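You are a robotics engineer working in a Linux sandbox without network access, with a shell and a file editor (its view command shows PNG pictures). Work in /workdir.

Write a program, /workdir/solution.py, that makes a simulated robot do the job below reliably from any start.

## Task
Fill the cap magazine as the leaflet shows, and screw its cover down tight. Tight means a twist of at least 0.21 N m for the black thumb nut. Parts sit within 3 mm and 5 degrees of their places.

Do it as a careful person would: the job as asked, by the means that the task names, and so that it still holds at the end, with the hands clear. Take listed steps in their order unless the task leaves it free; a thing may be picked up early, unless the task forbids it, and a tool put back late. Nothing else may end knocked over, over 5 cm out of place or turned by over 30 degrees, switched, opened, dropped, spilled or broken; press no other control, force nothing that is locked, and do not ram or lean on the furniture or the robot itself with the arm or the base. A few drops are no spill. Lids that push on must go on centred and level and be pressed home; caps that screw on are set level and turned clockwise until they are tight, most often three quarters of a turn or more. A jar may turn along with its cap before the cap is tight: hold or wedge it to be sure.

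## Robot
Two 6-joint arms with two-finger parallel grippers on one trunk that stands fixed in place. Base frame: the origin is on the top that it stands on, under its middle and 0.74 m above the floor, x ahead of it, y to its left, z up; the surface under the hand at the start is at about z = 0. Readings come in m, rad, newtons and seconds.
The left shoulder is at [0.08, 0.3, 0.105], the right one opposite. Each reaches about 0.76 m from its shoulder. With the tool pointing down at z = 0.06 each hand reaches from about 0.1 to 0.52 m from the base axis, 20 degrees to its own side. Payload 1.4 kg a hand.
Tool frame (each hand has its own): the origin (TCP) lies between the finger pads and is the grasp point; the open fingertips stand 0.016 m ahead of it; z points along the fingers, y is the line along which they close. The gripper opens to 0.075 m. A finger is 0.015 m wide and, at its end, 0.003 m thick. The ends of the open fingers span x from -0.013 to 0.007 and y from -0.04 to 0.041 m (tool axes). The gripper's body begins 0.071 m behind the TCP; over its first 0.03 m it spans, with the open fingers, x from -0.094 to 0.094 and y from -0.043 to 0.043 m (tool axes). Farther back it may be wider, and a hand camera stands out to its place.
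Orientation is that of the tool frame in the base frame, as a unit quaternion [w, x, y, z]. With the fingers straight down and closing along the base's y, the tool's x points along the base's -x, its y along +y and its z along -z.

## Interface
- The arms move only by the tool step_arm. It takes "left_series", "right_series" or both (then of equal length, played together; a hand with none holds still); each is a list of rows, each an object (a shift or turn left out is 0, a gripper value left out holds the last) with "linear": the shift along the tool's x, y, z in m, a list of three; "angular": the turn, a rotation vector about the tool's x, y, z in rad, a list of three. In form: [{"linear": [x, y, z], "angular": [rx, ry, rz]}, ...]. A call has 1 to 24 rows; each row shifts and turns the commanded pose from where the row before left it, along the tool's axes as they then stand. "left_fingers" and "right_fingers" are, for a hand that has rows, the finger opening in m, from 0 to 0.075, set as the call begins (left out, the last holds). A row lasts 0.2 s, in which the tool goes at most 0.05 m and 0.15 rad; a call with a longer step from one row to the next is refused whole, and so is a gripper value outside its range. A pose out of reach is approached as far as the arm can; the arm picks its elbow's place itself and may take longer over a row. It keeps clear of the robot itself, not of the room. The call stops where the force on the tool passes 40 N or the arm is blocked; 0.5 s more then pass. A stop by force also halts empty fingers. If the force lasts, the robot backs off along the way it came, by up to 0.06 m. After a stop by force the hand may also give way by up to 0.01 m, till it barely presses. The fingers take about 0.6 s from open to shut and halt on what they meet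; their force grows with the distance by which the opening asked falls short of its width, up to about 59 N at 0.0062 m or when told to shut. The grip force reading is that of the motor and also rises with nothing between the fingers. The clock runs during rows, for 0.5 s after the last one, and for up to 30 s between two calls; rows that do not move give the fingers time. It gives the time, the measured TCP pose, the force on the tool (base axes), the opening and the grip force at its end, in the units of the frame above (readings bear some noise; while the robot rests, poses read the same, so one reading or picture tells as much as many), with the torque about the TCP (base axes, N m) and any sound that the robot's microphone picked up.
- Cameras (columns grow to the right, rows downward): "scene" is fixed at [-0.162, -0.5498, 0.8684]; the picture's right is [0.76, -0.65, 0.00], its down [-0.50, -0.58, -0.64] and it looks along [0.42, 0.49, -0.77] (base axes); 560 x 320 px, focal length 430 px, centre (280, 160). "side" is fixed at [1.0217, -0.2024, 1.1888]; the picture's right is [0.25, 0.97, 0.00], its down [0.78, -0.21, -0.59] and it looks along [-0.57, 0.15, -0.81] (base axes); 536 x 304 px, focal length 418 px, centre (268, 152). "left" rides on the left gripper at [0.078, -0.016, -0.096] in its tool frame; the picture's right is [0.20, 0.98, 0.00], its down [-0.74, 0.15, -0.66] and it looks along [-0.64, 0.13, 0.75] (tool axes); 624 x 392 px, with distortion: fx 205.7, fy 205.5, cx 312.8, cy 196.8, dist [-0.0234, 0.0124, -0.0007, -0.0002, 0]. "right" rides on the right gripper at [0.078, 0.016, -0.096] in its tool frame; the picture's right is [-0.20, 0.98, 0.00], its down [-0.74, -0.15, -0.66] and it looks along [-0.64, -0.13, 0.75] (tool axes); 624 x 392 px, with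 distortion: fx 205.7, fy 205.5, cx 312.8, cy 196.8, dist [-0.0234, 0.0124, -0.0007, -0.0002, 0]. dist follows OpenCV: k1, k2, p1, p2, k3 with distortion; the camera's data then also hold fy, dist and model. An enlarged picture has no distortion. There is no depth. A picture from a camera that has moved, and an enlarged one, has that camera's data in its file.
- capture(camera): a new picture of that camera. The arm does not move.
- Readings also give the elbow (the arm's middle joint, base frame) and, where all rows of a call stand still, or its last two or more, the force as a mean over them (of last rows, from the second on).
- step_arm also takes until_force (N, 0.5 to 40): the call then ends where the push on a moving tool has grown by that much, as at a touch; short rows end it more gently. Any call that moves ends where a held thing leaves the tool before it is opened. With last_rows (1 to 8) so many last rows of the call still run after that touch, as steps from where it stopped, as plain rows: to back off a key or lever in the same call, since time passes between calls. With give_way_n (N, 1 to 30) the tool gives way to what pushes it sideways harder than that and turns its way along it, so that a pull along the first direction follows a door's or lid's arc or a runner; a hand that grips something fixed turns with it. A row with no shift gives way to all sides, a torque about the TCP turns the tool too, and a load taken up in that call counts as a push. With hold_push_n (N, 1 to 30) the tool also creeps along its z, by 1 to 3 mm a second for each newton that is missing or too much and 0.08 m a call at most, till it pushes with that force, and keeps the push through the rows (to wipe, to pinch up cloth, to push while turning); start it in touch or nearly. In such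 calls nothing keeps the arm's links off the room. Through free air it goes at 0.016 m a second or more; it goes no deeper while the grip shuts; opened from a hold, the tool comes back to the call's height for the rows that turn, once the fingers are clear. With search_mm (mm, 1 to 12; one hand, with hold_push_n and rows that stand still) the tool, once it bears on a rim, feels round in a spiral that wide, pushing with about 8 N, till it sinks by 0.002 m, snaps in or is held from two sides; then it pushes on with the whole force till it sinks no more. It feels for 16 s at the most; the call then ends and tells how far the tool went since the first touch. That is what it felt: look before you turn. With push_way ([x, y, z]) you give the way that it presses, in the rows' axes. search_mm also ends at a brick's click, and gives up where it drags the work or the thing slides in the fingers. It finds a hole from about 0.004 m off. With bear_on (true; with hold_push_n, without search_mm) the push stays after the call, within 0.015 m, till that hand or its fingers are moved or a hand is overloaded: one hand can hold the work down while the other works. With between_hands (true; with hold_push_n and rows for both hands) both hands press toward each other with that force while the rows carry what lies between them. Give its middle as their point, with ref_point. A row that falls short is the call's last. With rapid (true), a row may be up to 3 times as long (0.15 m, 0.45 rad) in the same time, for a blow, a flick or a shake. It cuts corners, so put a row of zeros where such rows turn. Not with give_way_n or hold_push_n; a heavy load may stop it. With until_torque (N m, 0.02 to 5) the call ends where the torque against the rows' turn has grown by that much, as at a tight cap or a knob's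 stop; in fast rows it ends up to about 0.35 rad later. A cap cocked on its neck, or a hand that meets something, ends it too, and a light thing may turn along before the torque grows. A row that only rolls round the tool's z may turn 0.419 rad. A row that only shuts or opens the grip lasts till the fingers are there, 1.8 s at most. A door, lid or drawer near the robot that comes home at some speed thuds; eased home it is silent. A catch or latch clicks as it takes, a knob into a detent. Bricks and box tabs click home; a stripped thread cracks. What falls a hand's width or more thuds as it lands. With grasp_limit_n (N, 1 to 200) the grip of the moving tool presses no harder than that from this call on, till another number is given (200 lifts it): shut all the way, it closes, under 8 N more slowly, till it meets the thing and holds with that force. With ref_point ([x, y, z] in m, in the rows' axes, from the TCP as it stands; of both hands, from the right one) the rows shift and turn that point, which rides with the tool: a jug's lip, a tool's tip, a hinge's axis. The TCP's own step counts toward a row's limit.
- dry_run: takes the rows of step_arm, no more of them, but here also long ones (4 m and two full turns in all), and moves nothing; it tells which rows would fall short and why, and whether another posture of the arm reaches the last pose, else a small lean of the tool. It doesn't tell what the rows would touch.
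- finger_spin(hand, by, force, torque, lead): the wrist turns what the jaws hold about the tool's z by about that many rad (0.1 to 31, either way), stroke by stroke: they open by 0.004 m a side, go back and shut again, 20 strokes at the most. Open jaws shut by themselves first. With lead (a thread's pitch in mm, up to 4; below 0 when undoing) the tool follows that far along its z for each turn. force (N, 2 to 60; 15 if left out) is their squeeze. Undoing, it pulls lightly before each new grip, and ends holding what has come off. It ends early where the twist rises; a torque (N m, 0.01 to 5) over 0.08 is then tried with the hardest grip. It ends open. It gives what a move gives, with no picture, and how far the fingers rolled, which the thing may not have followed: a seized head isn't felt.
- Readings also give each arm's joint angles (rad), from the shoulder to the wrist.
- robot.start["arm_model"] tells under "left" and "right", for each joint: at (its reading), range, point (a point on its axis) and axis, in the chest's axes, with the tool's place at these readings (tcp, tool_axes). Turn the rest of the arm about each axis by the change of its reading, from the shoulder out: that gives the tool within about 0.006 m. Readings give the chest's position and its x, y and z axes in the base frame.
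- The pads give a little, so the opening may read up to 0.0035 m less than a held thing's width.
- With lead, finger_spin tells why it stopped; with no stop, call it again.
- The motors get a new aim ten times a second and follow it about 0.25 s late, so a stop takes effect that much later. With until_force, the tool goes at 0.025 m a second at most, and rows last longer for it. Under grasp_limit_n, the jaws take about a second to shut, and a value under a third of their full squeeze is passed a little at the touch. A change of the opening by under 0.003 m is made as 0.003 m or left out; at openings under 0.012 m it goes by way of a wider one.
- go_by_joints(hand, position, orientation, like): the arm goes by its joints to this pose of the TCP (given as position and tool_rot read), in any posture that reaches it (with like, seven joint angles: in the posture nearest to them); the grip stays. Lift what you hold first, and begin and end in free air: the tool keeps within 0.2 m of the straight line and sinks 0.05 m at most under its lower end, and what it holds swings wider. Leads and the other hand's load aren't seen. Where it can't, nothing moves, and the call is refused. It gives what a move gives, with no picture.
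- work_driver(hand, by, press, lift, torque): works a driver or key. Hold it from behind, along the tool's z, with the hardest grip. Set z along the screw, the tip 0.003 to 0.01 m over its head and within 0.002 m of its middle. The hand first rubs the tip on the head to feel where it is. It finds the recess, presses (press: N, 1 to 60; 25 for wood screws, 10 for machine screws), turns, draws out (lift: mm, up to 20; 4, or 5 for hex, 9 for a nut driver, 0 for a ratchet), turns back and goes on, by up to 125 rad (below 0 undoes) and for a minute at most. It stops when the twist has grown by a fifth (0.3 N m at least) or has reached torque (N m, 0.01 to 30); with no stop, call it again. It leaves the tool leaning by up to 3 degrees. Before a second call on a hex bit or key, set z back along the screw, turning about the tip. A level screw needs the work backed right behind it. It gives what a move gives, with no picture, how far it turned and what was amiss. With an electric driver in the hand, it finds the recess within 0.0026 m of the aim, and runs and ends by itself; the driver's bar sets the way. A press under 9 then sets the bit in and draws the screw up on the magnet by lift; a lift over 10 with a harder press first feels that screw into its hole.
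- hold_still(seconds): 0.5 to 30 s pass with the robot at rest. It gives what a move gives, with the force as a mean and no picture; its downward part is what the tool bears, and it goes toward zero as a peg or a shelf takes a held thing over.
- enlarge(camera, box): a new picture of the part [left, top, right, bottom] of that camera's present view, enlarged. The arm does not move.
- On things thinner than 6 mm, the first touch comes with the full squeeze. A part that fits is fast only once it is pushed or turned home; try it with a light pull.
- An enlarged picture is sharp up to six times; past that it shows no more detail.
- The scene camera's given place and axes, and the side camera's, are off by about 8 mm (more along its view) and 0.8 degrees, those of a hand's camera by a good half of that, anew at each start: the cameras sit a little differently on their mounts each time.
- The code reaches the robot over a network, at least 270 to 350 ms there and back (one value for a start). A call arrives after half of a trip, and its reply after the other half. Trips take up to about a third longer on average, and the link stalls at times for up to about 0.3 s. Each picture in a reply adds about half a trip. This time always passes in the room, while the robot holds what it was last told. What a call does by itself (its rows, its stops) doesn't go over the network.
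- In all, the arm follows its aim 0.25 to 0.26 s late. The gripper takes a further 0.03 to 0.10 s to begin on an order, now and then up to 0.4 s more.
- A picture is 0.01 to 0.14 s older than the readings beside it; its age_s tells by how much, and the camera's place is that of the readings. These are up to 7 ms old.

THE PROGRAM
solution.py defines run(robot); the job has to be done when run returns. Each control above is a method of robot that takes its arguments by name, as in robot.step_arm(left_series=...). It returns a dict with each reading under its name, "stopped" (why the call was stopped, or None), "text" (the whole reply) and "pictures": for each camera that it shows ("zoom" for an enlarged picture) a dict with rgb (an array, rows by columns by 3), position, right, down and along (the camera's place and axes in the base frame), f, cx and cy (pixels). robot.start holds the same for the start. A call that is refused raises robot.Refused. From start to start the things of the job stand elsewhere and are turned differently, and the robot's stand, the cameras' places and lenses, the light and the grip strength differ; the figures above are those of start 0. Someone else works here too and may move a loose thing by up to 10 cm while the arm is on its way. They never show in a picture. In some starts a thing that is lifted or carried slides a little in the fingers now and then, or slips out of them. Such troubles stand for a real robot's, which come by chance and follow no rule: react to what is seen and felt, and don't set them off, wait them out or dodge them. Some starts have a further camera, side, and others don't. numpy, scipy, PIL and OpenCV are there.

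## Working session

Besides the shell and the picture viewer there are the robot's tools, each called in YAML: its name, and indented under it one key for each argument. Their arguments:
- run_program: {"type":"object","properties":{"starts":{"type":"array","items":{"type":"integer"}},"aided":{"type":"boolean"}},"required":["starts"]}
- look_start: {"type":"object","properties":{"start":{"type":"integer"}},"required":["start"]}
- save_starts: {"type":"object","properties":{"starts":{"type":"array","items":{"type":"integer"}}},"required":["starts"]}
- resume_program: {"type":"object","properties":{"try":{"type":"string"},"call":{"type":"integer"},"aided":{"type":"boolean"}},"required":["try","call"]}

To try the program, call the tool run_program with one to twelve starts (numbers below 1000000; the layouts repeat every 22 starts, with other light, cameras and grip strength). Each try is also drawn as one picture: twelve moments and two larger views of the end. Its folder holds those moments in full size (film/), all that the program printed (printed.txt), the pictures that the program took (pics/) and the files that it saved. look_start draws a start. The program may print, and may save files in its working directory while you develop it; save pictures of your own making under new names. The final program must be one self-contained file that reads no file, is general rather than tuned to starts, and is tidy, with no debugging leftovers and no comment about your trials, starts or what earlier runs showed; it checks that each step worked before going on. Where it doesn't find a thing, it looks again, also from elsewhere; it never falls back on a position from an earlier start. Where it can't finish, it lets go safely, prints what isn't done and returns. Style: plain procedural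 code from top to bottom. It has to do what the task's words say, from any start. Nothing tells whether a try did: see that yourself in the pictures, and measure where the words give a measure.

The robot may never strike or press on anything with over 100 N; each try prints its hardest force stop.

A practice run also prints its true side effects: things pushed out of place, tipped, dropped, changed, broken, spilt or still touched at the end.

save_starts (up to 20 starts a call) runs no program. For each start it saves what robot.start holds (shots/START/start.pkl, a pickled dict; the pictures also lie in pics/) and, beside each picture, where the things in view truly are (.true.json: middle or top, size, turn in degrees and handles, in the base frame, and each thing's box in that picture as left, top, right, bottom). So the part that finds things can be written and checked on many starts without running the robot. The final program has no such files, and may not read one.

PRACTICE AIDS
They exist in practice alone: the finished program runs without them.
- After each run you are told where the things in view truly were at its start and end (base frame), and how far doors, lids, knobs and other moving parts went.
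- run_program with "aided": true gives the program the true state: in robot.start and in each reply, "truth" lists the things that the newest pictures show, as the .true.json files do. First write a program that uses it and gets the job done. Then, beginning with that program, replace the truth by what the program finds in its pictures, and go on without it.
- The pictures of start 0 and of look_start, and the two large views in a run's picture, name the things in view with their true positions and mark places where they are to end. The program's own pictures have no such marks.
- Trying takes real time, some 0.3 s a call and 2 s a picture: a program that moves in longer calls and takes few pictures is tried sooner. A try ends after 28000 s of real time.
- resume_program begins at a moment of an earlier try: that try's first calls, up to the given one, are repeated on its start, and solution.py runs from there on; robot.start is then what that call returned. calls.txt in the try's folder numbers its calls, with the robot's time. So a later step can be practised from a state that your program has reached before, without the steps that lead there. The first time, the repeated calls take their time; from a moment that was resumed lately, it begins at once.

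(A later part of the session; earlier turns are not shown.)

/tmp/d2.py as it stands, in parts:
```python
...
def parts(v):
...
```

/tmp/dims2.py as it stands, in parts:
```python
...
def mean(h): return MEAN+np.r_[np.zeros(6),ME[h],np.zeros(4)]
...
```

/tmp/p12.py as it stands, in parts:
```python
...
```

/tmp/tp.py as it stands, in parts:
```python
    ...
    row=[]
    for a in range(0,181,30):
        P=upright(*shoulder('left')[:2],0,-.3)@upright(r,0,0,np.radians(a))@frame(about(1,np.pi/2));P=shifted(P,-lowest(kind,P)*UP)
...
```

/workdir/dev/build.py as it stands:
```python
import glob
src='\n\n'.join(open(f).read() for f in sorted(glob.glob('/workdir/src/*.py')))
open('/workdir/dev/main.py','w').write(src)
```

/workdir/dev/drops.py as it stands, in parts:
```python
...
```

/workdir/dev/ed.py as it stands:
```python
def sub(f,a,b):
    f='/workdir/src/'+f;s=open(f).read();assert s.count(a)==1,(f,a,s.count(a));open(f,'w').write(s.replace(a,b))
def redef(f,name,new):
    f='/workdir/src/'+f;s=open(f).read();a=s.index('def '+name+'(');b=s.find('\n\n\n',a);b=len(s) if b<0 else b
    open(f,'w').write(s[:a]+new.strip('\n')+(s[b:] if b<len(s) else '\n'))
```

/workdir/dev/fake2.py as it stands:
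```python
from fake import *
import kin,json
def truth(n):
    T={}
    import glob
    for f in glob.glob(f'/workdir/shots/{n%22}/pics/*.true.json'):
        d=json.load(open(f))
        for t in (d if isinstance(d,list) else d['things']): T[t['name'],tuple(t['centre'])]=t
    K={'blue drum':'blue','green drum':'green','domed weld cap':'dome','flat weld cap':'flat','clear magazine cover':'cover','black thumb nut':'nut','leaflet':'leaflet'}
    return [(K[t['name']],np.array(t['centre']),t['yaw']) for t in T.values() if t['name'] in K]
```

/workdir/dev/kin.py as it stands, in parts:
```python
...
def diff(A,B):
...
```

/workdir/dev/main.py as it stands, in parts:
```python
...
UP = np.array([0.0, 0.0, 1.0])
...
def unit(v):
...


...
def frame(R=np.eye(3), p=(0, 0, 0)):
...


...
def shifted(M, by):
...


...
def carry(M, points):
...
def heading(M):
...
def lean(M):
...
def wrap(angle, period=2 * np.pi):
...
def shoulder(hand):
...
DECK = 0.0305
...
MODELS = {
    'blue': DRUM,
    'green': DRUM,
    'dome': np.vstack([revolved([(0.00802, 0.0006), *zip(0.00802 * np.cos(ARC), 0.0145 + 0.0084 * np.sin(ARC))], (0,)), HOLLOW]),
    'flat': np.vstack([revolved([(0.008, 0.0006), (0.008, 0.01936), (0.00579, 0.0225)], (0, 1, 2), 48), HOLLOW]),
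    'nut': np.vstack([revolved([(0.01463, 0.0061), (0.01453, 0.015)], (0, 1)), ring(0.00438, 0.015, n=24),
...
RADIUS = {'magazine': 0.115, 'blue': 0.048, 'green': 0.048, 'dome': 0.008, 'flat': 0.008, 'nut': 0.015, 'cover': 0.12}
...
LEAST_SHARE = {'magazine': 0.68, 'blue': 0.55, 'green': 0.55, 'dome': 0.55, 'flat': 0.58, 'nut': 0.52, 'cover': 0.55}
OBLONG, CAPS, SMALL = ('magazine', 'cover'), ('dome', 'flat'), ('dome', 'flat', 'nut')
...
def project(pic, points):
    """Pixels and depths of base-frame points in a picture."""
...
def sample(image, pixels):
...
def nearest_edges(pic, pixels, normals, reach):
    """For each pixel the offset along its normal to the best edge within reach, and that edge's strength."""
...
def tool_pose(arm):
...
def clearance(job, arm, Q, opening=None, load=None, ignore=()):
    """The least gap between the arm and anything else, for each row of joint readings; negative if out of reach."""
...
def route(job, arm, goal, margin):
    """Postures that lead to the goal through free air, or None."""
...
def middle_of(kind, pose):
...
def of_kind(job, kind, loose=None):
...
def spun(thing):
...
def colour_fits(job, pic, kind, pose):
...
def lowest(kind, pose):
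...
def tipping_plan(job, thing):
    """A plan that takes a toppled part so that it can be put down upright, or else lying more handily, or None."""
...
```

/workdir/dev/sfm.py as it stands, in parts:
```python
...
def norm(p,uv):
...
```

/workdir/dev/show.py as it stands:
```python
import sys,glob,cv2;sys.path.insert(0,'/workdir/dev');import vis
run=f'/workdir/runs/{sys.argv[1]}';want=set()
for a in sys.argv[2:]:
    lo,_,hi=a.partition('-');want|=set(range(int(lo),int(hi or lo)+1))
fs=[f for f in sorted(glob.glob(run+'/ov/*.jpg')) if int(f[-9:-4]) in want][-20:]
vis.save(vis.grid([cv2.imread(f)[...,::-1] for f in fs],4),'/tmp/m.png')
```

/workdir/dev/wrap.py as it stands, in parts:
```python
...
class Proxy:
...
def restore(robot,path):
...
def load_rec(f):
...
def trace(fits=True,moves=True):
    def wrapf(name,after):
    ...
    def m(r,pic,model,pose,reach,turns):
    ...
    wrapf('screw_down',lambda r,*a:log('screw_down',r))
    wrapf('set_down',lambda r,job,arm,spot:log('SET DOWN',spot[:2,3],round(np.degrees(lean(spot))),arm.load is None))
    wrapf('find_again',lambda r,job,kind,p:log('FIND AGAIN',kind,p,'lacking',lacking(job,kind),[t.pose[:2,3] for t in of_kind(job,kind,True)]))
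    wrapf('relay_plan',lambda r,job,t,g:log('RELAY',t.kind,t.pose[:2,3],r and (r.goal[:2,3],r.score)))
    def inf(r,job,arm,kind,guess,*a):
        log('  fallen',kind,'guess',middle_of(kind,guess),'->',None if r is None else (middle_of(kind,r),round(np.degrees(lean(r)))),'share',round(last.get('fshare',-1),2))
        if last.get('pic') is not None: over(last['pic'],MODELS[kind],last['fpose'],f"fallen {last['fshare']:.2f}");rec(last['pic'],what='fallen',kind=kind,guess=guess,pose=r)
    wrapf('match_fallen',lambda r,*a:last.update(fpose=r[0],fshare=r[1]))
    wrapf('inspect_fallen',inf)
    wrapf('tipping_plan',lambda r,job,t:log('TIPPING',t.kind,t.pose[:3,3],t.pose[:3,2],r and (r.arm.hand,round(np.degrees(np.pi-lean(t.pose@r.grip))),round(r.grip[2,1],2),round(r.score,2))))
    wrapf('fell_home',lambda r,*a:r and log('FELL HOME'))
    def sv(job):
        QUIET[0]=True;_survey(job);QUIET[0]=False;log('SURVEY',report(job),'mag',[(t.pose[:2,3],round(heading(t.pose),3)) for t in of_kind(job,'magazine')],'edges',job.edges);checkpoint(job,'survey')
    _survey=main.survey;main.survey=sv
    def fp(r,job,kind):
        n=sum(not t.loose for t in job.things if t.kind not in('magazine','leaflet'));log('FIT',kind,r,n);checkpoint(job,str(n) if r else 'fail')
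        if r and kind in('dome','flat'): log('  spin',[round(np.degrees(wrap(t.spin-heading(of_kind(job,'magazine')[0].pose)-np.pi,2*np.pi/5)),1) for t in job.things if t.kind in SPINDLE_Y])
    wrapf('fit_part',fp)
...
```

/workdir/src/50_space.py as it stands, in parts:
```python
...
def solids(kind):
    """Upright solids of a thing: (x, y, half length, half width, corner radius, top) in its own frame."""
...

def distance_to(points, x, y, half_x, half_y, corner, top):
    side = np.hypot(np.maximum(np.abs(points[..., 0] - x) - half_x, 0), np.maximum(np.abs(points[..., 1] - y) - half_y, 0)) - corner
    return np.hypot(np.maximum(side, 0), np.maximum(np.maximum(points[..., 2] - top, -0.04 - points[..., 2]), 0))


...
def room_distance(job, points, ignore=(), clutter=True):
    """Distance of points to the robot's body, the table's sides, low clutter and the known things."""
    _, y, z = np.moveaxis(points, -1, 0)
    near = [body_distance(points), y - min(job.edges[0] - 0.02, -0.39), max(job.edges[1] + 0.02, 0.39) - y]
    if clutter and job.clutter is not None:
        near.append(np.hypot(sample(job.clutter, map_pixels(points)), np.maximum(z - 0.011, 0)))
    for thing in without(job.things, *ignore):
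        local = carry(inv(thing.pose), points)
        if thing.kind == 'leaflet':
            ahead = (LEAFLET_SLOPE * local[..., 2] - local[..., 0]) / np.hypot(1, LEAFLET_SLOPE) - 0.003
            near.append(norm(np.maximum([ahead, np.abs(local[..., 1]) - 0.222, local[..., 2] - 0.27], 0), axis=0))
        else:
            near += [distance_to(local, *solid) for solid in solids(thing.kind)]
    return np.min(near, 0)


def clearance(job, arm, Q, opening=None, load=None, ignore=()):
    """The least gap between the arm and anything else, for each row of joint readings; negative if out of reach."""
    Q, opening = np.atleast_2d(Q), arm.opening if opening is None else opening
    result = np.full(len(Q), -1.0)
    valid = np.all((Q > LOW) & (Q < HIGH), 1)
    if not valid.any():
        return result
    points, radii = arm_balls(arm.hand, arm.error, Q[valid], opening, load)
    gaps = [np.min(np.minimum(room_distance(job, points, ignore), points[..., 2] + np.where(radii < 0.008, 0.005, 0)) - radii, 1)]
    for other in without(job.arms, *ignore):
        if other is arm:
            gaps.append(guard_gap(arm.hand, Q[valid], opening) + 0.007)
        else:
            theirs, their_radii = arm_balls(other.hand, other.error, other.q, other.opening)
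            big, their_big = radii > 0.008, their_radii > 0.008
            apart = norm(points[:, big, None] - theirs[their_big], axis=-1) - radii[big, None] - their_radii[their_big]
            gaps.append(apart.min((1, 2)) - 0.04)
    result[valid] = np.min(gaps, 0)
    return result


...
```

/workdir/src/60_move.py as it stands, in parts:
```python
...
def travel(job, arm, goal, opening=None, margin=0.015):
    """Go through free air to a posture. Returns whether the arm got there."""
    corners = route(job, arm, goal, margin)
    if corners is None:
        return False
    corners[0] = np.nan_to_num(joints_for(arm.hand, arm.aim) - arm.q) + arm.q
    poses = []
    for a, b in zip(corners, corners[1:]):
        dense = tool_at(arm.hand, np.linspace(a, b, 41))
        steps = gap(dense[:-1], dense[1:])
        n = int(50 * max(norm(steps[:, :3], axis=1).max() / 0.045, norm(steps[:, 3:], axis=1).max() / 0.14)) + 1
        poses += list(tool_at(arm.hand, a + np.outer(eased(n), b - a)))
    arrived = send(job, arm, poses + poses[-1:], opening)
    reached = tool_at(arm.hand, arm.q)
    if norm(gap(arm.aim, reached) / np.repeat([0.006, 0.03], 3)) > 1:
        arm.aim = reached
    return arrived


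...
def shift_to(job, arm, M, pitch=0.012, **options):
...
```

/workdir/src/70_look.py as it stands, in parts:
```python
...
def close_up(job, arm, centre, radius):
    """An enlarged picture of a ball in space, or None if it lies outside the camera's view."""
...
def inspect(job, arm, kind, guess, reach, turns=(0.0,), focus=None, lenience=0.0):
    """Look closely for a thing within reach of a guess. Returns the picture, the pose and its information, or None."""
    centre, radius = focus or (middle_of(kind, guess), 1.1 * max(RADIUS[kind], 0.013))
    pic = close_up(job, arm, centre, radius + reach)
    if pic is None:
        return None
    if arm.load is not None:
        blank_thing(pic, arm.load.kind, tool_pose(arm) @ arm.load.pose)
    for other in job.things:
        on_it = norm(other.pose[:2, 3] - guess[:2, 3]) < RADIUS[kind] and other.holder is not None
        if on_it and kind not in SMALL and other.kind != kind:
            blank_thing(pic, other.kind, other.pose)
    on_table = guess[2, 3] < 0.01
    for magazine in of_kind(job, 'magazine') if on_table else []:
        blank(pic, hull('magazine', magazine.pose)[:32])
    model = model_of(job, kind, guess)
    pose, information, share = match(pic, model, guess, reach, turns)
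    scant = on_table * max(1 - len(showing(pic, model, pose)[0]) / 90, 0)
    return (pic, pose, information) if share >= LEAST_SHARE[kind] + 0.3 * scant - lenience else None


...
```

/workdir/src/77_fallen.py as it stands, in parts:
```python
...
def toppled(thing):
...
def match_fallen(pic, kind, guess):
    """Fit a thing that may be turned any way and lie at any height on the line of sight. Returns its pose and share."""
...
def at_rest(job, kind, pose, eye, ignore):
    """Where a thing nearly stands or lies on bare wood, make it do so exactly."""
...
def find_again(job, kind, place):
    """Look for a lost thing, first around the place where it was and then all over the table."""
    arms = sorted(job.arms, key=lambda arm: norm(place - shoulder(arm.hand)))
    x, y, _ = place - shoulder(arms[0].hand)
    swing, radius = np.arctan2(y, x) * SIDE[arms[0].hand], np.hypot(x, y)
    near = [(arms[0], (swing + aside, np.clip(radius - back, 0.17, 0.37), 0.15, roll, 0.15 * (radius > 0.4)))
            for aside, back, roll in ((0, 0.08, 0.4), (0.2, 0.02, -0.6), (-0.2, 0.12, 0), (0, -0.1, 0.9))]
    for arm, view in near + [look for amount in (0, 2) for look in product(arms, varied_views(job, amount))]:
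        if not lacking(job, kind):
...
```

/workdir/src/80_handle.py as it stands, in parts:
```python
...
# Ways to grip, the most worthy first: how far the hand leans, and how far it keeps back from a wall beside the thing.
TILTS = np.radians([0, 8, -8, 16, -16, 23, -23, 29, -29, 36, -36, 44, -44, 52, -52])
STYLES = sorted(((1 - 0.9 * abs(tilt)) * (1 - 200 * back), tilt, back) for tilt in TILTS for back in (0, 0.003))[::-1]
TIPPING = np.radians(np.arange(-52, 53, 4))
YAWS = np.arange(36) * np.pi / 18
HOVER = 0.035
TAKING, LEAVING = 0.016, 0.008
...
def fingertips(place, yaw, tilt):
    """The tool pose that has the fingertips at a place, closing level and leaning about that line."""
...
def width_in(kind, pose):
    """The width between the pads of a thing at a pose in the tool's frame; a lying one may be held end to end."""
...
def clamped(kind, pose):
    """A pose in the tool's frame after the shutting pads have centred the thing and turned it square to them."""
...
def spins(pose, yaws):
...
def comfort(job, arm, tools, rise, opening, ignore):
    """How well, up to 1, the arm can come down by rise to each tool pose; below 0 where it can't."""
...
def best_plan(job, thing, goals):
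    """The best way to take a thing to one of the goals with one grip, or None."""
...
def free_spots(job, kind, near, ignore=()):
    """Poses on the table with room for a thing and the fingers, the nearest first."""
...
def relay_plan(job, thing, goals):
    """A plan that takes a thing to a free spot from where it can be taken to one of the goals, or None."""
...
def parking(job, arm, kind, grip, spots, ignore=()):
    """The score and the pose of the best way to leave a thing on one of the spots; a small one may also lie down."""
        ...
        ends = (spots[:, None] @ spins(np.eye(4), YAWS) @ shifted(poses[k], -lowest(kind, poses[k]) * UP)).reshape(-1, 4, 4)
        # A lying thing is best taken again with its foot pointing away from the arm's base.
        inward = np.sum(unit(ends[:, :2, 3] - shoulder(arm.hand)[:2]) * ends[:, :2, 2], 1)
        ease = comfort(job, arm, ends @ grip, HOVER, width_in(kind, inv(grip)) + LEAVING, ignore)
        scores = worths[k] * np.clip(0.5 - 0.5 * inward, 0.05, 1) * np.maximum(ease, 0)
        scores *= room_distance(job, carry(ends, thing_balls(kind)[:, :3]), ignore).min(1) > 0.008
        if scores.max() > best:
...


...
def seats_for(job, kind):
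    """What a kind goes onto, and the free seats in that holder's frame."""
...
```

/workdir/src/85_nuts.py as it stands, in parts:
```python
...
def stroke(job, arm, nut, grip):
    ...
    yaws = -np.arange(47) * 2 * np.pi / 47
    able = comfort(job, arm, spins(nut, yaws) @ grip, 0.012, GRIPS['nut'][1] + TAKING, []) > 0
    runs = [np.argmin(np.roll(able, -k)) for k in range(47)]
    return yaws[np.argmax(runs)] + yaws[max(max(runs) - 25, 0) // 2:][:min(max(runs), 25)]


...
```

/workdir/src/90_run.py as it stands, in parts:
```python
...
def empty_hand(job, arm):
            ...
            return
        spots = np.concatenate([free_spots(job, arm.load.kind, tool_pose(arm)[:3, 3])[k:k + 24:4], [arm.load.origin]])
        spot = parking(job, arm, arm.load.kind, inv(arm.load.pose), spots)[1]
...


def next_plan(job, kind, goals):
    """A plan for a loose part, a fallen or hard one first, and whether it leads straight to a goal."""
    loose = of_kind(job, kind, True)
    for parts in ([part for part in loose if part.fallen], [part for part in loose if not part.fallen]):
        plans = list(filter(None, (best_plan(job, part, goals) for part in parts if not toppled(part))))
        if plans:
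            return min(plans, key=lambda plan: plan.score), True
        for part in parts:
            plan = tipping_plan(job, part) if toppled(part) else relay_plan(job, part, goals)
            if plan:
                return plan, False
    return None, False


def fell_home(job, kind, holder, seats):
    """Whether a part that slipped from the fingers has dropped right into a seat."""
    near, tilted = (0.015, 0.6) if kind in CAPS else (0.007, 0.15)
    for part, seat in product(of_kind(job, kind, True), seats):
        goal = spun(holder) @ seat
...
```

View /tmp/m.png

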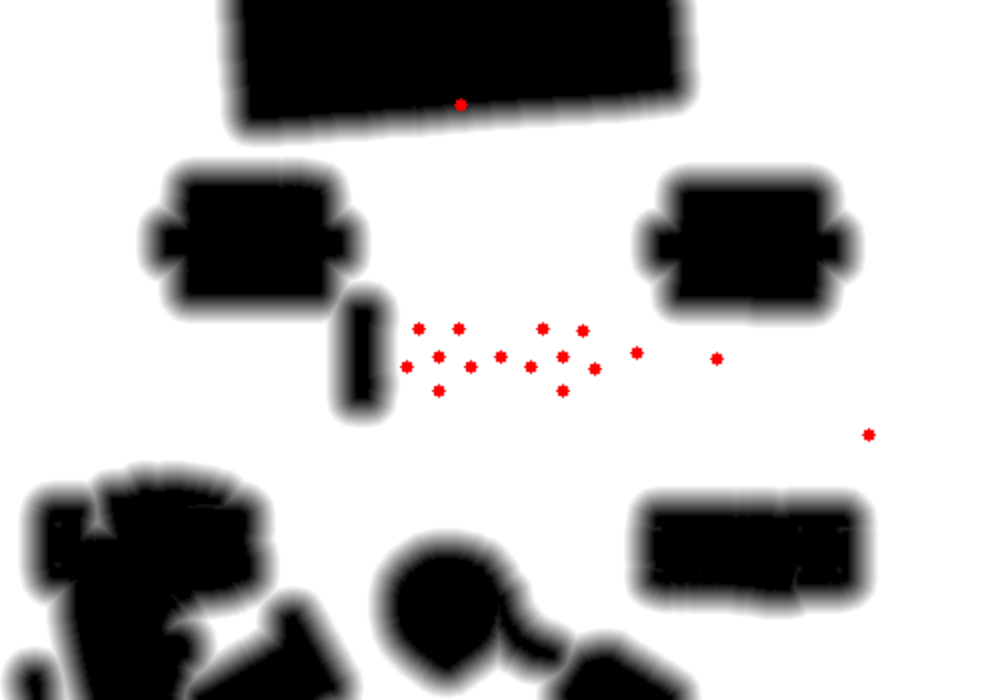

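```bash
cd /workdir && cat > /tmp/gh.py <<'EOF'
import sys,glob;sys.path.insert(0,'/workdir/dev')
from wrap import *
def outline_share(pic,kind,pose):
    pts=project(pic,carry(pose,MODELS[kind][:,:3]))[0].astype(np.float32)
    h=cv2.convexHull(pts)[:,0];h=np.vstack([h,h[:1]]);s=np.r_[0,np.cumsum(norm(np.diff(h,axis=0),axis=1))]
    t=np.linspace(0,s[-1],60,endpoint=False);P=np.c_[np.interp(t,s,h[:,0]),np.interp(t,s,h[:,1])]
    N=unit(np.roll(P,1,0)-np.roll(P,-1,0))[:,::-1]*(1,-1)
    ok=sample(pic['free'],P)>.99
    off,st=nearest_edges(pic,P,N,3)
    return np.mean(((np.abs(off)<2)&(st>.04))[ok])
for run in sorted(glob.glob('/workdir/runs/03[02]_start*')):
    if not os.path.exists(run+'/out.txt'): continue
    L=[l for l in open(run+'/out.txt') if re.search('fallen (nut|flat|dome)',l) and 'None' not in l]
    seen=[]
    for l in L:
        n=int(l[1:].split()[0]);r=load_rec(f'{run}/rec/{n:05d}.pkl');p=r['pose'];k=r['kind']
        key=(k,tuple(np.round(middle_of(k,p)[:2]*50)))
        if seen.count(key)>1: continue
        seen.append(key);bare=abs(lowest(k,p))<1e-5
        print(run[-4:],n,k,'B' if bare else '-',f'lean {np.degrees(lean(p)):.0f} low {lowest(k,p)*1e3:.0f} share',l.split()[-1],f'outline {outline_share(r["pic"],k,p):.2f}')
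EOF
OMP_NUM_THREADS=1 timeout 550 python3 /tmp/gh.py > /tmp/gh.txt; grep -- ' - ' /tmp/gh.txt | head -50; for k in nut flat dome; do grep " $k B " /tmp/gh.txt | awk '{print $NF}' | sort | tr '\n' ' ' | cut -c1-200; echo; done
```

```text
1012 470 dome - lean 24 low 30 share 0.83 outline 0.85
1014 430 dome - lean 94 low 3 share 0.97 outline 1.00
1014 432 dome - lean 93 low 2 share 0.82 outline 1.00
1021 739 flat - lean 129 low -6 share 0.72 outline 0.45
1025 450 dome - lean 1 low 44 share 0.98 outline 0.97
1025 452 dome - lean 1 low 45 share 0.99 outline 1.00
1025 466 dome - lean 2 low 41 share 0.99 outline 1.00
1025 468 dome - lean 1 low 45 share 1.0 outline 0.98
rt38 518 flat - lean 135 low 1 share 0.71 outline 0.42
rt38 525 flat - lean 86 low 9 share 0.63 outline 0.48
rt38 554 flat - lean 52 low -4 share 0.65 outline 0.38
1037 813 nut - lean 179 low -1 share 0.73 outline 0.93
1037 816 nut - lean 180 low -1 share 0.77 outline 0.93
1037 865 nut - lean 0 low 64 share 0.82 outline 0.94
1037 881 nut - lean 76 low 42 share 0.73 outline 0.58
1037 915 nut - lean 93 low 16 share 0.75 outline 0.25
1037 920 nut - lean 93 low 20 share 0.75 outline 0.25
1037 964 nut - lean 87 low 2 share 0.81 outline 0.60
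1037 1079 nut - lean 93 low 29 share 0.79 outline 0.71
1042 538 dome - lean 90 low 12 share 0.98 outline 0.95
1042 540 dome - lean 88 low 10 share 0.99 outline 1.00
rt56 752 nut - lean 91 low 21 share 0.75 outline 0.58
rt56 757 nut - lean 92 low 20 share 0.75 outline 0.58
rt56 814 nut - lean 0 low -2 share 0.75 outline 0.87
rt56 822 nut - lean 91 low 11 share 0.76 outline 0.50
rt56 827 nut - lean 95 low 23 share 0.73 outline 0.48
rt56 861 nut - lean 2 low -2 share 0.78 outline 0.87
rt56 876 nut - lean 87 low 48 share 0.73 outline 0.47
rt56 915 nut - lean 79 low 55 share 0.73 outline 0.63
rt56 955 nut - lean 86 low 50 share 0.75 outline 0.48
0.40 0.42 0.42 0.45 0.47 0.47 0.47 0.88 0.94 

0.53 0.53 0.68 0.73 0.77 0.78 0.78 0.82 0.83 0.83 0.85 0.85 0.87 0.87 0.88 0.88 0.90 0.90 0.92 0.92 0.92 0.92 0.93 0.93 0.93 0.93 0.95 0.95 0.97 0.97 0.97 0.97 0.97 0.97 0.97 0.97 0.98 0.98 0.98 0.98 

0.63 0.65 0.81 0.82 0.85 0.85 0.87 0.90 0.90 0.92 0.92 0.92 0.93 0.93 0.95 0.95 0.95 0.95 0.97 0.97 0.97 0.97 0.98 0.98 0.98 0.98 0.98 1.00 1.00 1.00 1.00 1.00 1.00 1.00 1.00 1.00 1.00 1.00 1.00 1.00 
```

```bash
cd /workdir && cat > /tmp/e6.py <<'EOF'
import sys;sys.path.insert(0,'/workdir/dev')
from ed import *
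sub('70_look.py','on_table = guess[2, 3] < 0.01','on_table = kind in SMALL and guess[2, 3] < 0.01')
redef('50_space.py','distance_to','''def distance_to(points, x, y, half_x, half_y, corner, top, bottom=0.0):
    side = np.hypot(np.maximum(np.abs(points[..., 0] - x) - half_x, 0), np.maximum(np.abs(points[..., 1] - y) - half_y, 0)) - corner
    return np.hypot(np.maximum(side, 0), np.maximum(np.maximum(points[..., 2] - top, bottom - points[..., 2]), 0))
''')
sub('50_space.py',"near += [distance_to(local, *solid) for solid in solids(thing.kind)]","near += [distance_to(local, *solid, -DECK * (thing.kind == 'magazine')) for solid in solids(thing.kind)]")
redef('77_fallen.py','inspect_fallen','''def outline_share(pic, kind, pose):
    """How much of the length of a convex thing's outline shows as an edge."""
    corners = cv2.convexHull(project(pic, carry(pose, MODELS[kind][:, :3]))[0].astype(np.float32))[:, 0]
    corners = np.vstack([corners, corners[:1]])
    length = np.r_[0, np.cumsum(norm(np.diff(corners, axis=0), axis=1))]
    pixels = np.stack([np.interp(np.arange(60) * length[-1] / 60, length, column) for column in corners.T], 1)
    offsets, strength = nearest_edges(pic, pixels, unit(np.roll(pixels, 1, 0) - np.roll(pixels, -1, 0))[:, ::-1] * (1, -1), 3)
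    free = sample(pic['free'], pixels) > 0.99
    return np.sum(free & (np.abs(offsets) < 2) & (strength > 0.04)) / max(free.sum(), 30)


def inspect_fallen(job, arm, kind, guess, ignore=()):
    """Look closely for a thing that may lie any way. Off the bare wood, brackets and corners can pass for small parts."""
    pic = close_up(job, arm, middle_of(kind, guess), 1.1 * max(RADIUS[kind], 0.013) + 0.015)
    if pic is None:
        return None
    pose, share = match_fallen(pic, kind, guess)
    resting = at_rest(job, kind, pose, pic['pose'][:3, 3], ignore)
    if kind in SMALL and (colour_fits(job, pic, kind, pose) < 0.35 or outline_share(pic, kind, pose) < (0.75 if resting is pose else 0.6)):
        return None
    return resting if share > LEAST_SHARE[kind] + 0.05 else None
''')
EOF
python3 /tmp/e6.py; python3 dev/build.py; cat > /tmp/r.py <<'EOF'
import sys,glob;sys.path.insert(0,'/workdir/dev')
from wrap import *
job=restore(None,'/workdir/runs/032_start1030/ck_fail.pkl')
print([(t.kind,t.pose[:2,3],round(heading(t.pose),2)) for t in job.things if t.kind in OBLONG])
t=job.missed[-1];job.things.append(t);print(t.pose[:3,3],t.pose[:3,2]);p=tipping_plan(job,t);print(p and p.score)
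job.things=[x for x in job.things if x.kind!='cover' or x.pose[0,3]>.38];p=tipping_plan(job,t);print(p and p.score)
job.clutter=None;p=tipping_plan(job,t);print(p and p.score)
EOF
OMP_NUM_THREADS=1 timeout 550 python3 /tmp/r.py; grep "fallen cover" runs/032_start1033/out.txt | sed 's/array//;s/  */ /g' | cut -c1-100 | sed -n '1,22p' | awk '{print $1,$6,$7,$8,$NF}' | tr '\n' ';'; python3 dev/show.py 032_start1033 685-712;  cp /tmp/m.png /tmp/m1.png; python3 dev/show.py 032_start1030 567-573; python3 -c "
import cv2,numpy as np
a,b=cv2.imread('/tmp/m1.png')[:750],cv2.imread('/tmp/m.png')[-250:];w=min(a.shape[1],b.shape[1]);cv2.imwrite('/tmp/m.png',np.vstack([a[:,:w],b[:,:w]]))"
```

```text
[('cover', array([0.799, 0.333]), np.float64(0.03)), ('magazine', array([ 0.31 , -0.295]), np.float64(0.02)), ('cover', array([ 0.437, -0.313]), np.float64(-0.07))]
[ 0.382 -0.281  0.008] [ 0.094  0.996 -0.   ]
None
None
None
[661 [0.43 0.017 0.013] 0.6;[662 [ 0.335 -0.096 0.29;[663 [0.291 0.141 0.013] 0.43;[664 [0.436 0.224 0.013] 0.32;[667 [0.421 0.005 0.013] 0.67;[670 [0.415 0.025 0.027] 0.9;[675 [0.414 0.024 0.029] 0.87;[688 [0.402 0.056 0.013] 0.56;[689 [0.286 0.142 0.013] 0.42;[692 [0.288 0.139 0.013] 0.41;[693 [ 0.364 -0.178 0.21;[696 [0.286 0.143 0.013] 0.37;[697 [-0.095 -0.203 0.013] 0.24;[700 [0.272 0.137 0.013] 0.4;[701 [ 0.353 -0.104 0.34;[704 [0.412 0.033 0.013] 0.27;[705 [0.286 0.142 0.013] 0.35;[708 [0.023 0.682 0.013] 0.42;[711 [-0.094 0.536 0.013] 0.23;[714 [0.773 0.434 0.013] 0.5;[715 [0.763 0.521 0.013] 0.43;[720 [0.387 0.043 0.013] 0.31;
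```

View /tmp/m.png

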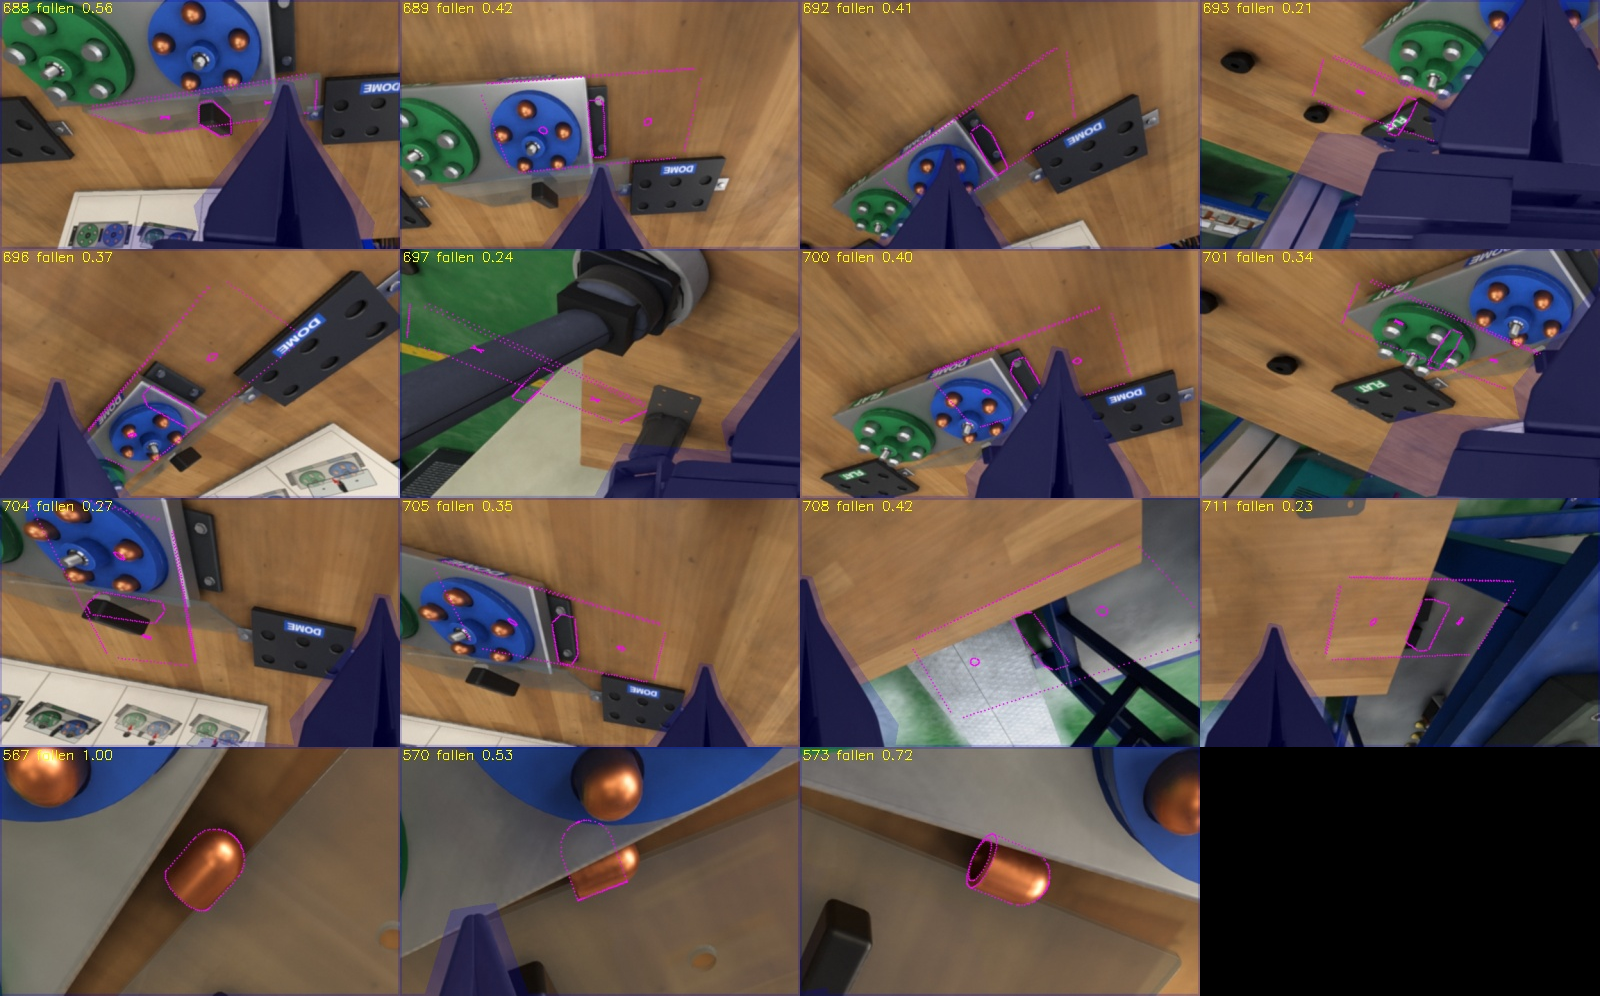

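```bash
cd /workdir && for f in runs/0{22,24,27,28,29,30,32}_start*/out.txt; do [ -f $f ] && awk -v f=$(basename $(dirname $f)) '/pick .* True/{k=$4;n++} /left the tool/{print f,"slip",k,"pick#"n,$2} /load .* ok=False/{if(!inj)print f,"loadFalse",k,"pick#"n,$2} /INJECT/{inj=1} /FIND AGAIN/{inj=0}' $f; done | head -40; ls -d runs/0{22,24,27,28,29,30,32}_start* | wc -l
```

```text
024_start18 slip  pick# 260]
024_start18 slip  pick# 278]
027_start12 slip blue pick#1 399]
028_start16 slip dome pick#11 619]
029_start19 slip flat pick#8 587]
029_start20 slip blue pick#1 230]
029_start20 slip blue pick#2 247]
030_start1025 slip dome pick#9 483]
030_start34 slip blue pick#1 263]
56
```

```bash
cd /workdir && cat > /tmp/e7.py <<'EOF'
import sys;sys.path.insert(0,'/workdir/dev')
from ed import *
sub('77_fallen.py',"return resting if share > LEAST_SHARE[kind] + 0.05 else None","return resting if share > LEAST_SHARE[kind] + 0.05 * (kind != 'cover') else None")
sub('77_fallen.py',"(0, -0.1, 0.9))]","(0, -0.1, 0.9), (0.2, 0, 1.7), (-0.2, 0, -1.7))]")
redef('80_handle.py','tipping_plan','''def tipping_plan(job, thing, back=0.0, depth=0.005):
    """A plan that takes a toppled part so that it can be put down upright, or else lying more handily, or None."""
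    kind, (x, y, z) = thing.kind, thing.pose[:3, 2]
    place = carry(thing.pose, [(0, 0, 0.0095 if kind == 'nut' else 0.0115)])[0]
    place[2] = max(place[2] - depth, lowest(kind, thing.pose) + 0.003)
    spots, best = free_spots(job, kind, place, [thing])[:24:6], None
    for arm, tilt, way in product(job.arms, TIPPING[::2], (0, np.pi / 2)):
        skews = YAWS if z < -0.97 else YAWS[[0, 18, 2, 16, 20, 34]]
        tools = spins(frame(p=place), np.arctan2(y, x) + way + skews) @ fingertips((back, 0, 0.006 * np.sin(abs(tilt))), 0, tilt)
        taking = comfort(job, arm, tools, HOVER, width_in(kind, inv(tools[0]) @ thing.pose) + TAKING, [thing])
        taking *= (1 - np.abs(np.sin(2 * skews)) * (z > -0.97)) * (1 - 0.4 * way)
        for k in [k for k in np.argsort(-taking)[:2] if taking[k] > 0]:
            score = parking(job, arm, kind, inv(clamped(kind, inv(tools[k]) @ thing.pose)), spots, [thing])[0] * taking[k] ** 0.5
            if score > (best.score if best else 0):
                best = SimpleNamespace(score=score, thing=thing, arm=arm, grip=inv(thing.pose) @ tools[k], goal=None)
    return best
''')
redef('90_run.py','next_plan','''def next_plan(job, kind, goals):
    """A plan for a loose part, a fallen or hard one first, and whether it leads straight to a goal."""
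    loose = of_kind(job, kind, True)
    for parts in ([part for part in loose if part.fallen], [part for part in loose if not part.fallen]):
        plans = list(filter(None, (best_plan(job, part, goals) for part in parts if not toppled(part))))
        if plans:
            plan = min(plans, key=lambda plan: plan.score)
            relay = plan.score < 0.15 and relay_plan(job, plan.thing, goals)
            return (relay, False) if relay and relay.score > 2 * plan.score else (plan, True)
        for part in parts:
            if toppled(part):
                plan = tipping_plan(job, part) or tipping_plan(job, part, 0, 0.002) or tipping_plan(job, part, 0.003, 0.002)
            else:
                plan = relay_plan(job, part, goals)
            if plan:
                return plan, False
    return None, False
''')
sub('85_nuts.py',"GRIPS['nut'][1] + TAKING, []) > 0\n","GRIPS['nut'][1] + TAKING, []) > 0.03\n")
sub('60_move.py','''    corners = route(job, arm, goal, margin)
    if corners is None:
''','''    corners = route(job, arm, goal, margin)
    if corners is None and clearance(job, arm, arm.q, load=arm.load)[0] < 0.003:
        shift_to(job, arm, shifted(tool_pose(arm), 0.03 * UP))
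        corners = route(job, arm, goal, margin)
    if corners is None:
''')
sub('../dev/wrap.py',"wrapf('tipping_plan',lambda r,job,t:","wrapf('tipping_plan',lambda r,job,t,*a:")
EOF
python3 /tmp/e7.py; python3 dev/build.py; cat > /tmp/r.py <<'EOF'
import sys,glob;sys.path.insert(0,'/workdir/dev')
from wrap import *
job=restore(None,'/workdir/runs/032_start1030/ck_fail.pkl')
t=job.missed[-1];job.things.append(t)
for a in ((0,.005),(0,.002),(.003,.002)): p=tipping_plan(job,t,*a);print(a,p and (p.score,p.arm.hand,(t.pose@p.grip)[:3]))
job=restore(None,'/workdir/runs/032_start1041/ck_13.pkl')
holder,seats=seats_for(job,'nut');t0=time.time()
p,d=next_plan(job,'nut',spun(holder)@seats);print(d,p.score,p.thing.pose[:2,3],np.degrees(np.pi-lean(p.grip)),p.goal[:3,3],time.time()-t0)
EOF
OMP_NUM_THREADS=1 timeout 550 python3 /tmp/r.py; bash dev/sum.sh 032 "1036 1042 1043" 130 24 | grep -v "line_up None" | cut -c1-120 | head -50
```

```text
(0, 0.005) None
(0, 0.002) (np.float64(0.02374753087861558), 'right', array([[-0.993,  0.094,  0.069,  0.382],
       [ 0.094,  0.996, -0.007, -0.269],
       [-0.07 , -0.   , -0.998,  0.022]]))
(0.003, 0.002) (np.float64(0.024883601007580407), 'right', array([[-0.974,  0.094,  0.207,  0.383],
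       [ 0.092,  0.996, -0.02 , -0.269],
       [-0.208, -0.   , -0.978,  0.022]]))
False 0.6215901013134382 [ 0.165 -0.283] 0.0 [ 0.23 -0.09  0.  ] 0.238755464553833
== 1036 [1023 1422] CHECKPOINT 15 1023 | [246 205]  {}  twist 0.3 0.35 0.36 
[258 229] INJECT False blue [ 0.291 -0.176 0.09 ]
[263 234] FIND AGAIN blue [ 0.288 -0.178 0.124] lacking False [([ 0.293, -0.131])]
[307 293] INJECT False green [ 0.305 -0.51 0.049]
[312 298] FIND AGAIN green [ 0.303 -0.508 0.085] lacking False [([ 0.302, -0.514])]
[322 313] INJECT False green [ 0.301 -0.506 0.029]
[327 318] FIND AGAIN green [ 0.301 -0.503 0.063] lacking False [([ 0.302, -0.504])]
[329 322] pick green False open 40.0 right 0.66 16 [ 0.302 -0.504]
[337 333] FIND AGAIN green [ 0.297 -0.503 0.072] lacking False [([ 0.26 , -0.582])]
[470 502] pick dome False open 32.2 right 0.86 8 [ 0.263 -0.104]
[473 504] FIND AGAIN dome [ 0.262 -0.106 0.063] lacking False [([ 0.192, -0.155]), ([ 0.255, -0.091])]
[579 644] INJECT False flat [ 0.207 -0.262 0.059]
[584 648] FIND AGAIN flat [ 0.205 -0.262 0.086] lacking False [([ 0.489, -0.518]), ([ 0.156, -0.692]), ([ 0.087, -0.603]
[584 648] TIPPING flat [ 0.166 -0.257 0.008] [ 0.995 -0.102 -0. ] ('right', 4, (-1.0), (0.04))
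[607 691] SET DOWN [ 0.173 -0.2 ] 90 True
[610 693] FIND AGAIN flat [ 0.17 -0.209 0.05 ] lacking False [([ 0.489, -0.518]), ([ 0.156, -0.692]), ([ 0.087, -0.603])
[610 693] TIPPING flat [ 0.176 -0.199 0.008] [-0.329 -0.944 -0. ] ('right', 44, (-0.34), (0.11))
[618 714] STOP step_arm stopped in row 1 (right hand): the force on the tool passed its limit at 52 N (the readings are 
[618 714] settle FAILED [ 3. -2.6 -16.4 -46.5 -28.1 6.2]
[619 716] pick flat False open 31.9 right 0.11 49 [ 0.177 -0.2 ]
[619 716] FIND AGAIN flat [ 0.171 -0.219 0.061] lacking False [([ 0.489, -0.518]), ([ 0.156, -0.692]), ([ 0.087, -0.603]
== 1042 [1105 1585] CHECKPOINT 15 1105 | [240 200]  {}  twist 0.37 0.335 
[256 234] INJECT False blue [0.541 0.345 0.112]
[261 240] FIND AGAIN blue [0.534 0.34 0.151] lacking False [([0.541, 0.348])]
[338 338] INJECT False dome [0.421 0.191 0.052]
[343 343] FIND AGAIN dome [0.421 0.191 0.078] lacking False [([0.442, 0.237]), ([0.131, 0.198]), ([0.235, 0.279]), ([0.3
[343 343] TIPPING dome [0.378 0.178 0.008] [-0.257 0.966 0. ] ('left', 4, (1.0), (0.03))
[364 375] SET DOWN [0.172 0.139] 90 True
[367 378] FIND AGAIN dome [0.169 0.152 0.048] lacking False [([0.442, 0.237]), ([0.131, 0.198]), ([0.235, 0.279]), ([0.3
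[367 378] TIPPING dome [0.171 0.14 0.008] [-0.163 0.987 0. ] ('left', 4, (-0.0), (0.09))
[386 414] SET DOWN [0.144 0.02 ] 91 True
[389 416] FIND AGAIN dome [0.139 0.033 0.047] lacking False [([0.442, 0.237]), ([0.131, 0.198]), ([0.235, 0.279]), ([0.3
[389 416] TIPPING dome [0.143 0.02 0.008] [-0.336 0.942 -0. ] ('left', 12, (-0.0), (0.1))
[407 449] SET DOWN [0.175 0.081] 90 True
[410 451] FIND AGAIN dome [0.168 0.093 0.051] lacking False [([0.442, 0.237]), ([0.131, 0.198]), ([0.235, 0.279]), ([0.3
[410 451] TIPPING dome [0.175 0.082 0.008] [-0.501 0.866 -0. ] ('left', 36, (0.34), (0.08))
[426 484] push_home False [-0.4 -0.1 11.2 6.2 4.4 -2.6] F [-0.6, 0.6, 0.9]
[428 487] SET DOWN [0.196 0.178] 10 True
[431 492] FIND AGAIN dome [0.191 0.177 0.069] lacking False [([0.442, 0.237]), ([0.131, 0.198]), ([0.235, 0.279]), ([0.3
[461 529] pick dome False open 32.2 left 0.86 8 [0.235 0.279]
[466 535] FIND AGAIN dome [0.234 0.278 0.063] lacking False [([0.442, 0.237]), ([0.33 , 0.461]), ([0.196, 0.179]), ([0.2
[533 617] INJECT False dome [0.374 0.373 0.056]
[538 621] FIND AGAIN dome [0.371 0.372 0.082] lacking False [([0.443, 0.237]), ([0.426, 0.344])]
== 1043 [883 1296] CHECKPOINT 15 883 | [230 229]  {'cover': 1}  twist 0.345 0.34 
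[242 257] INJECT False blue [0.056 0.132 0.031]
[247 262] FIND AGAIN blue [0.054 0.135 0.065] lacking False [([0.055, 0.132])]
[259 283] INJECT False blue [0.249 0.061 0.085]
[264 288] FIND AGAIN blue [0.247 0.06 0.122] lacking False [([0.193, 0.058])]
[696 862] INJECT False nut [ 0.186 -0.126 0.075]
[701 868] FIND AGAIN nut [ 0.185 -0.129 0.095] lacking False [([ 0.297, -0.193]), ([ 0.185, -0.127])]
```

```bash
cd /workdir; grep -A22 -F "[610 693] TIPPING" runs/032_start1036/out.txt | sed 's/np.float64//g;s/array//g;s/  */ /g' | cut -c1-330 | head -16; grep -n "^61[5-8]\b" runs/032_start1036/calls.txt | cut -c1-200; ls runs/032_start1036/pics | sed -n '/^061[0-9]\|^61[0-9]/p' | head
```

```text
[610 693] TIPPING flat [ 0.176 -0.199 0.008] [-0.329 -0.944 -0. ] ('right', 44, (-0.34), (0.11))
[612 705] fallen flat guess [ 0.172 -0.21 0.008] -> (([ 0.173, -0.211, 0.008]), 90) share 0.92
[615 709] fallen flat guess [ 0.173 -0.211 0.008] -> (([ 0.173, -0.211, 0.008]), 90) share 0.9
[618 714] STOP step_arm stopped in row 1 (right hand): the force on the tool passed its limit at 52 N (the readings are from after the stop); the commanded pose is now the measured one
[618 714] settle FAILED [ 3. -2.6 -16.4 -46.5 -28.1 6.2]
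[619 716] pick flat False open 31.9 right 0.11 49 [ 0.177 -0.2 ]
[619 716] FIND AGAIN flat [ 0.171 -0.219 0.061] lacking False [([ 0.489, -0.518]), ([ 0.156, -0.692]), ([ 0.087, -0.603]), ([ 0.177, -0.2 ])]
[619 716] TIPPING flat [ 0.177 -0.2 0.008] [-0.345 -0.939 -0. ] ('right', 44, (0.34), (0.08))
[622 728] fallen flat guess [ 0.173 -0.211 0.008] -> (([ 0.173, -0.208, 0.008]), 90) share 0.86
[627 734] fallen flat guess [ 0.173 -0.208 0.008] -> (([ 0.173, -0.208, 0.008]), 90) share 0.97
[632 741] load flat ok=True share 0.99 p [-8.1 -0.4 21.2] up [ 0.726 0.013 -0.687] open 14.5
[632 741] pick flat True open 14.5 right 0.08 49 [ 0.177 -0.197]
[635 750] load flat ok=True share 1.00 p [-7.6 -0.2 20.9] up [ 0.713 0.006 -0.702] open 14.5
[641 758] steps [ 0.3 -1.1 4.1] 7N [ 0.5 -0.6 3.9] 14N
[641 758] push_home True [ 0.5 -0.6 3.9 -1.9 -2.9 6.9] F [-1.8, 0.2, 14.0]
[647 765] SET DOWN [ 0.199 -0.302] 3 True
615:615 709.2 s enlarge
616:616 711.7 s step_arm
617:617 712.8 s step_arm
618:618 713.9 s step_arm
613_zoom.json
613_zoom.png
614_zoom.json
614_zoom.png
617_zoom.json
617_zoom.png
```

```bash
cd /workdir && cat > /tmp/e8.py <<'EOF'
import sys;sys.path.insert(0,'/workdir/dev')
from ed import *
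sub('80_handle.py',', 44, -44, 52, -52])',', 44, -44])')
sub('80_handle.py','np.arange(-52, 53, 4)','np.arange(-40, 41, 4)')
sub('50_space.py','np.where(radii < 0.008, 0.005, 0))','np.where(radii < 0.008, 0.005, -0.005))')
sub('80_handle.py','''        # A lying thing is best taken again with its foot pointing away from the arm's base.
        inward = np.sum(unit(ends[:, :2, 3] - shoulder(arm.hand)[:2]) * ends[:, :2, 2], 1)
        ease = comfort(job, arm, ends @ grip, HOVER, width_in(kind, inv(grip)) + LEAVING, ignore)
        scores = worths[k] * np.clip(0.5 - 0.5 * inward, 0.05, 1) * np.maximum(ease, 0)
''','''        scores = worths[k] * np.maximum(comfort(job, arm, ends @ grip, HOVER, width_in(kind, inv(grip)) + LEAVING, ignore), 0)
        if leans[k] > 1:
            # A lying thing is best taken again well away from the arm's base, with its top pointing toward it.
            out = ends[:, :2, 3] - shoulder(arm.hand)[:2]
            scores *= np.interp(np.sum(unit(out) * ends[:, :2, 2], 1), (-0.7, 0.3), (1, 0.05))
            scores *= np.interp(norm(out, axis=1), (0.2, 0.28), (0.2, 1))
''')
sub('80_handle.py',"free_spots(job, kind, place, [thing])[:24:6], None","free_spots(job, kind, place, [thing])[:48:10], None")
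sub('90_run.py',"[k:k + 24:4]","[k:k + 48:5]")
EOF
python3 /tmp/e8.py; python3 dev/build.py; sed -i 's/range(0,181,30)/range(0,181,30)/' /tmp/tp.py; OMP_NUM_THREADS=1 timeout 300 python3 /tmp/tp.py flat; OMP_NUM_THREADS=1 timeout 250 python3 /tmp/p12.py | sed -n '1p;9p'; cp dev/drops.py solution.py
```

```text
0.17 0.06/32/ 0.0 0.09/32/ 0.0 0.20/40/ 0.0 0.39/40/ 0.0 0.45/40/ 0.0 0.22/40/-0.3 0.06/ 8/-0.0 1.2
0.24 0.05/16/ 1.0 0.05/ 0/ 1.0 0.06/ 0/ 1.0 0.42/40/ 0.0 0.50/40/ 0.0 0.40/40/-0.0 0.34/40/-0.0 1.1
0.31 0.05/ 8/-1.0 0.05/ 8/ 1.0 0.06/ 8/ 1.0 0.39/40/ 0.0 0.48/40/ 0.0 0.45/40/-0.0 0.46/40/-0.0 1.0
0.38 0.04/ 0/ 1.0 0.05/16/ 1.0 0.06/ 8/ 1.0 0.29/40/ 0.0 0.41/40/ 0.0 0.45/40/-0.0 0.45/40/-0.0 0.9
0.45 0.03/40/ 0.9 0.05/24/ 1.0 0.06/16/ 1.0 0.28/40/-0.3 0.41/40/-0.0 0.44/40/-0.0 0.43/40/-0.0 0.9
030_start34/ck_2.pkl [0.126 0.279] left 0.09 44 [-0.098  0.333  2.311  1.264 -0.071  0.049] [-2.4 -1.7] 0.4
030_start38/ck_7.pkl [0.364 0.098] left 0.21 0 [-0.544  0.556  1.489  1.055 -0.004  0.572] [83.1 82.7] 0.2
```

```bash
cd /workdir && python3 dev/build.py && cp dev/drops.py solution.py && grep -c "" dev/main.py
```

```text
1791
```

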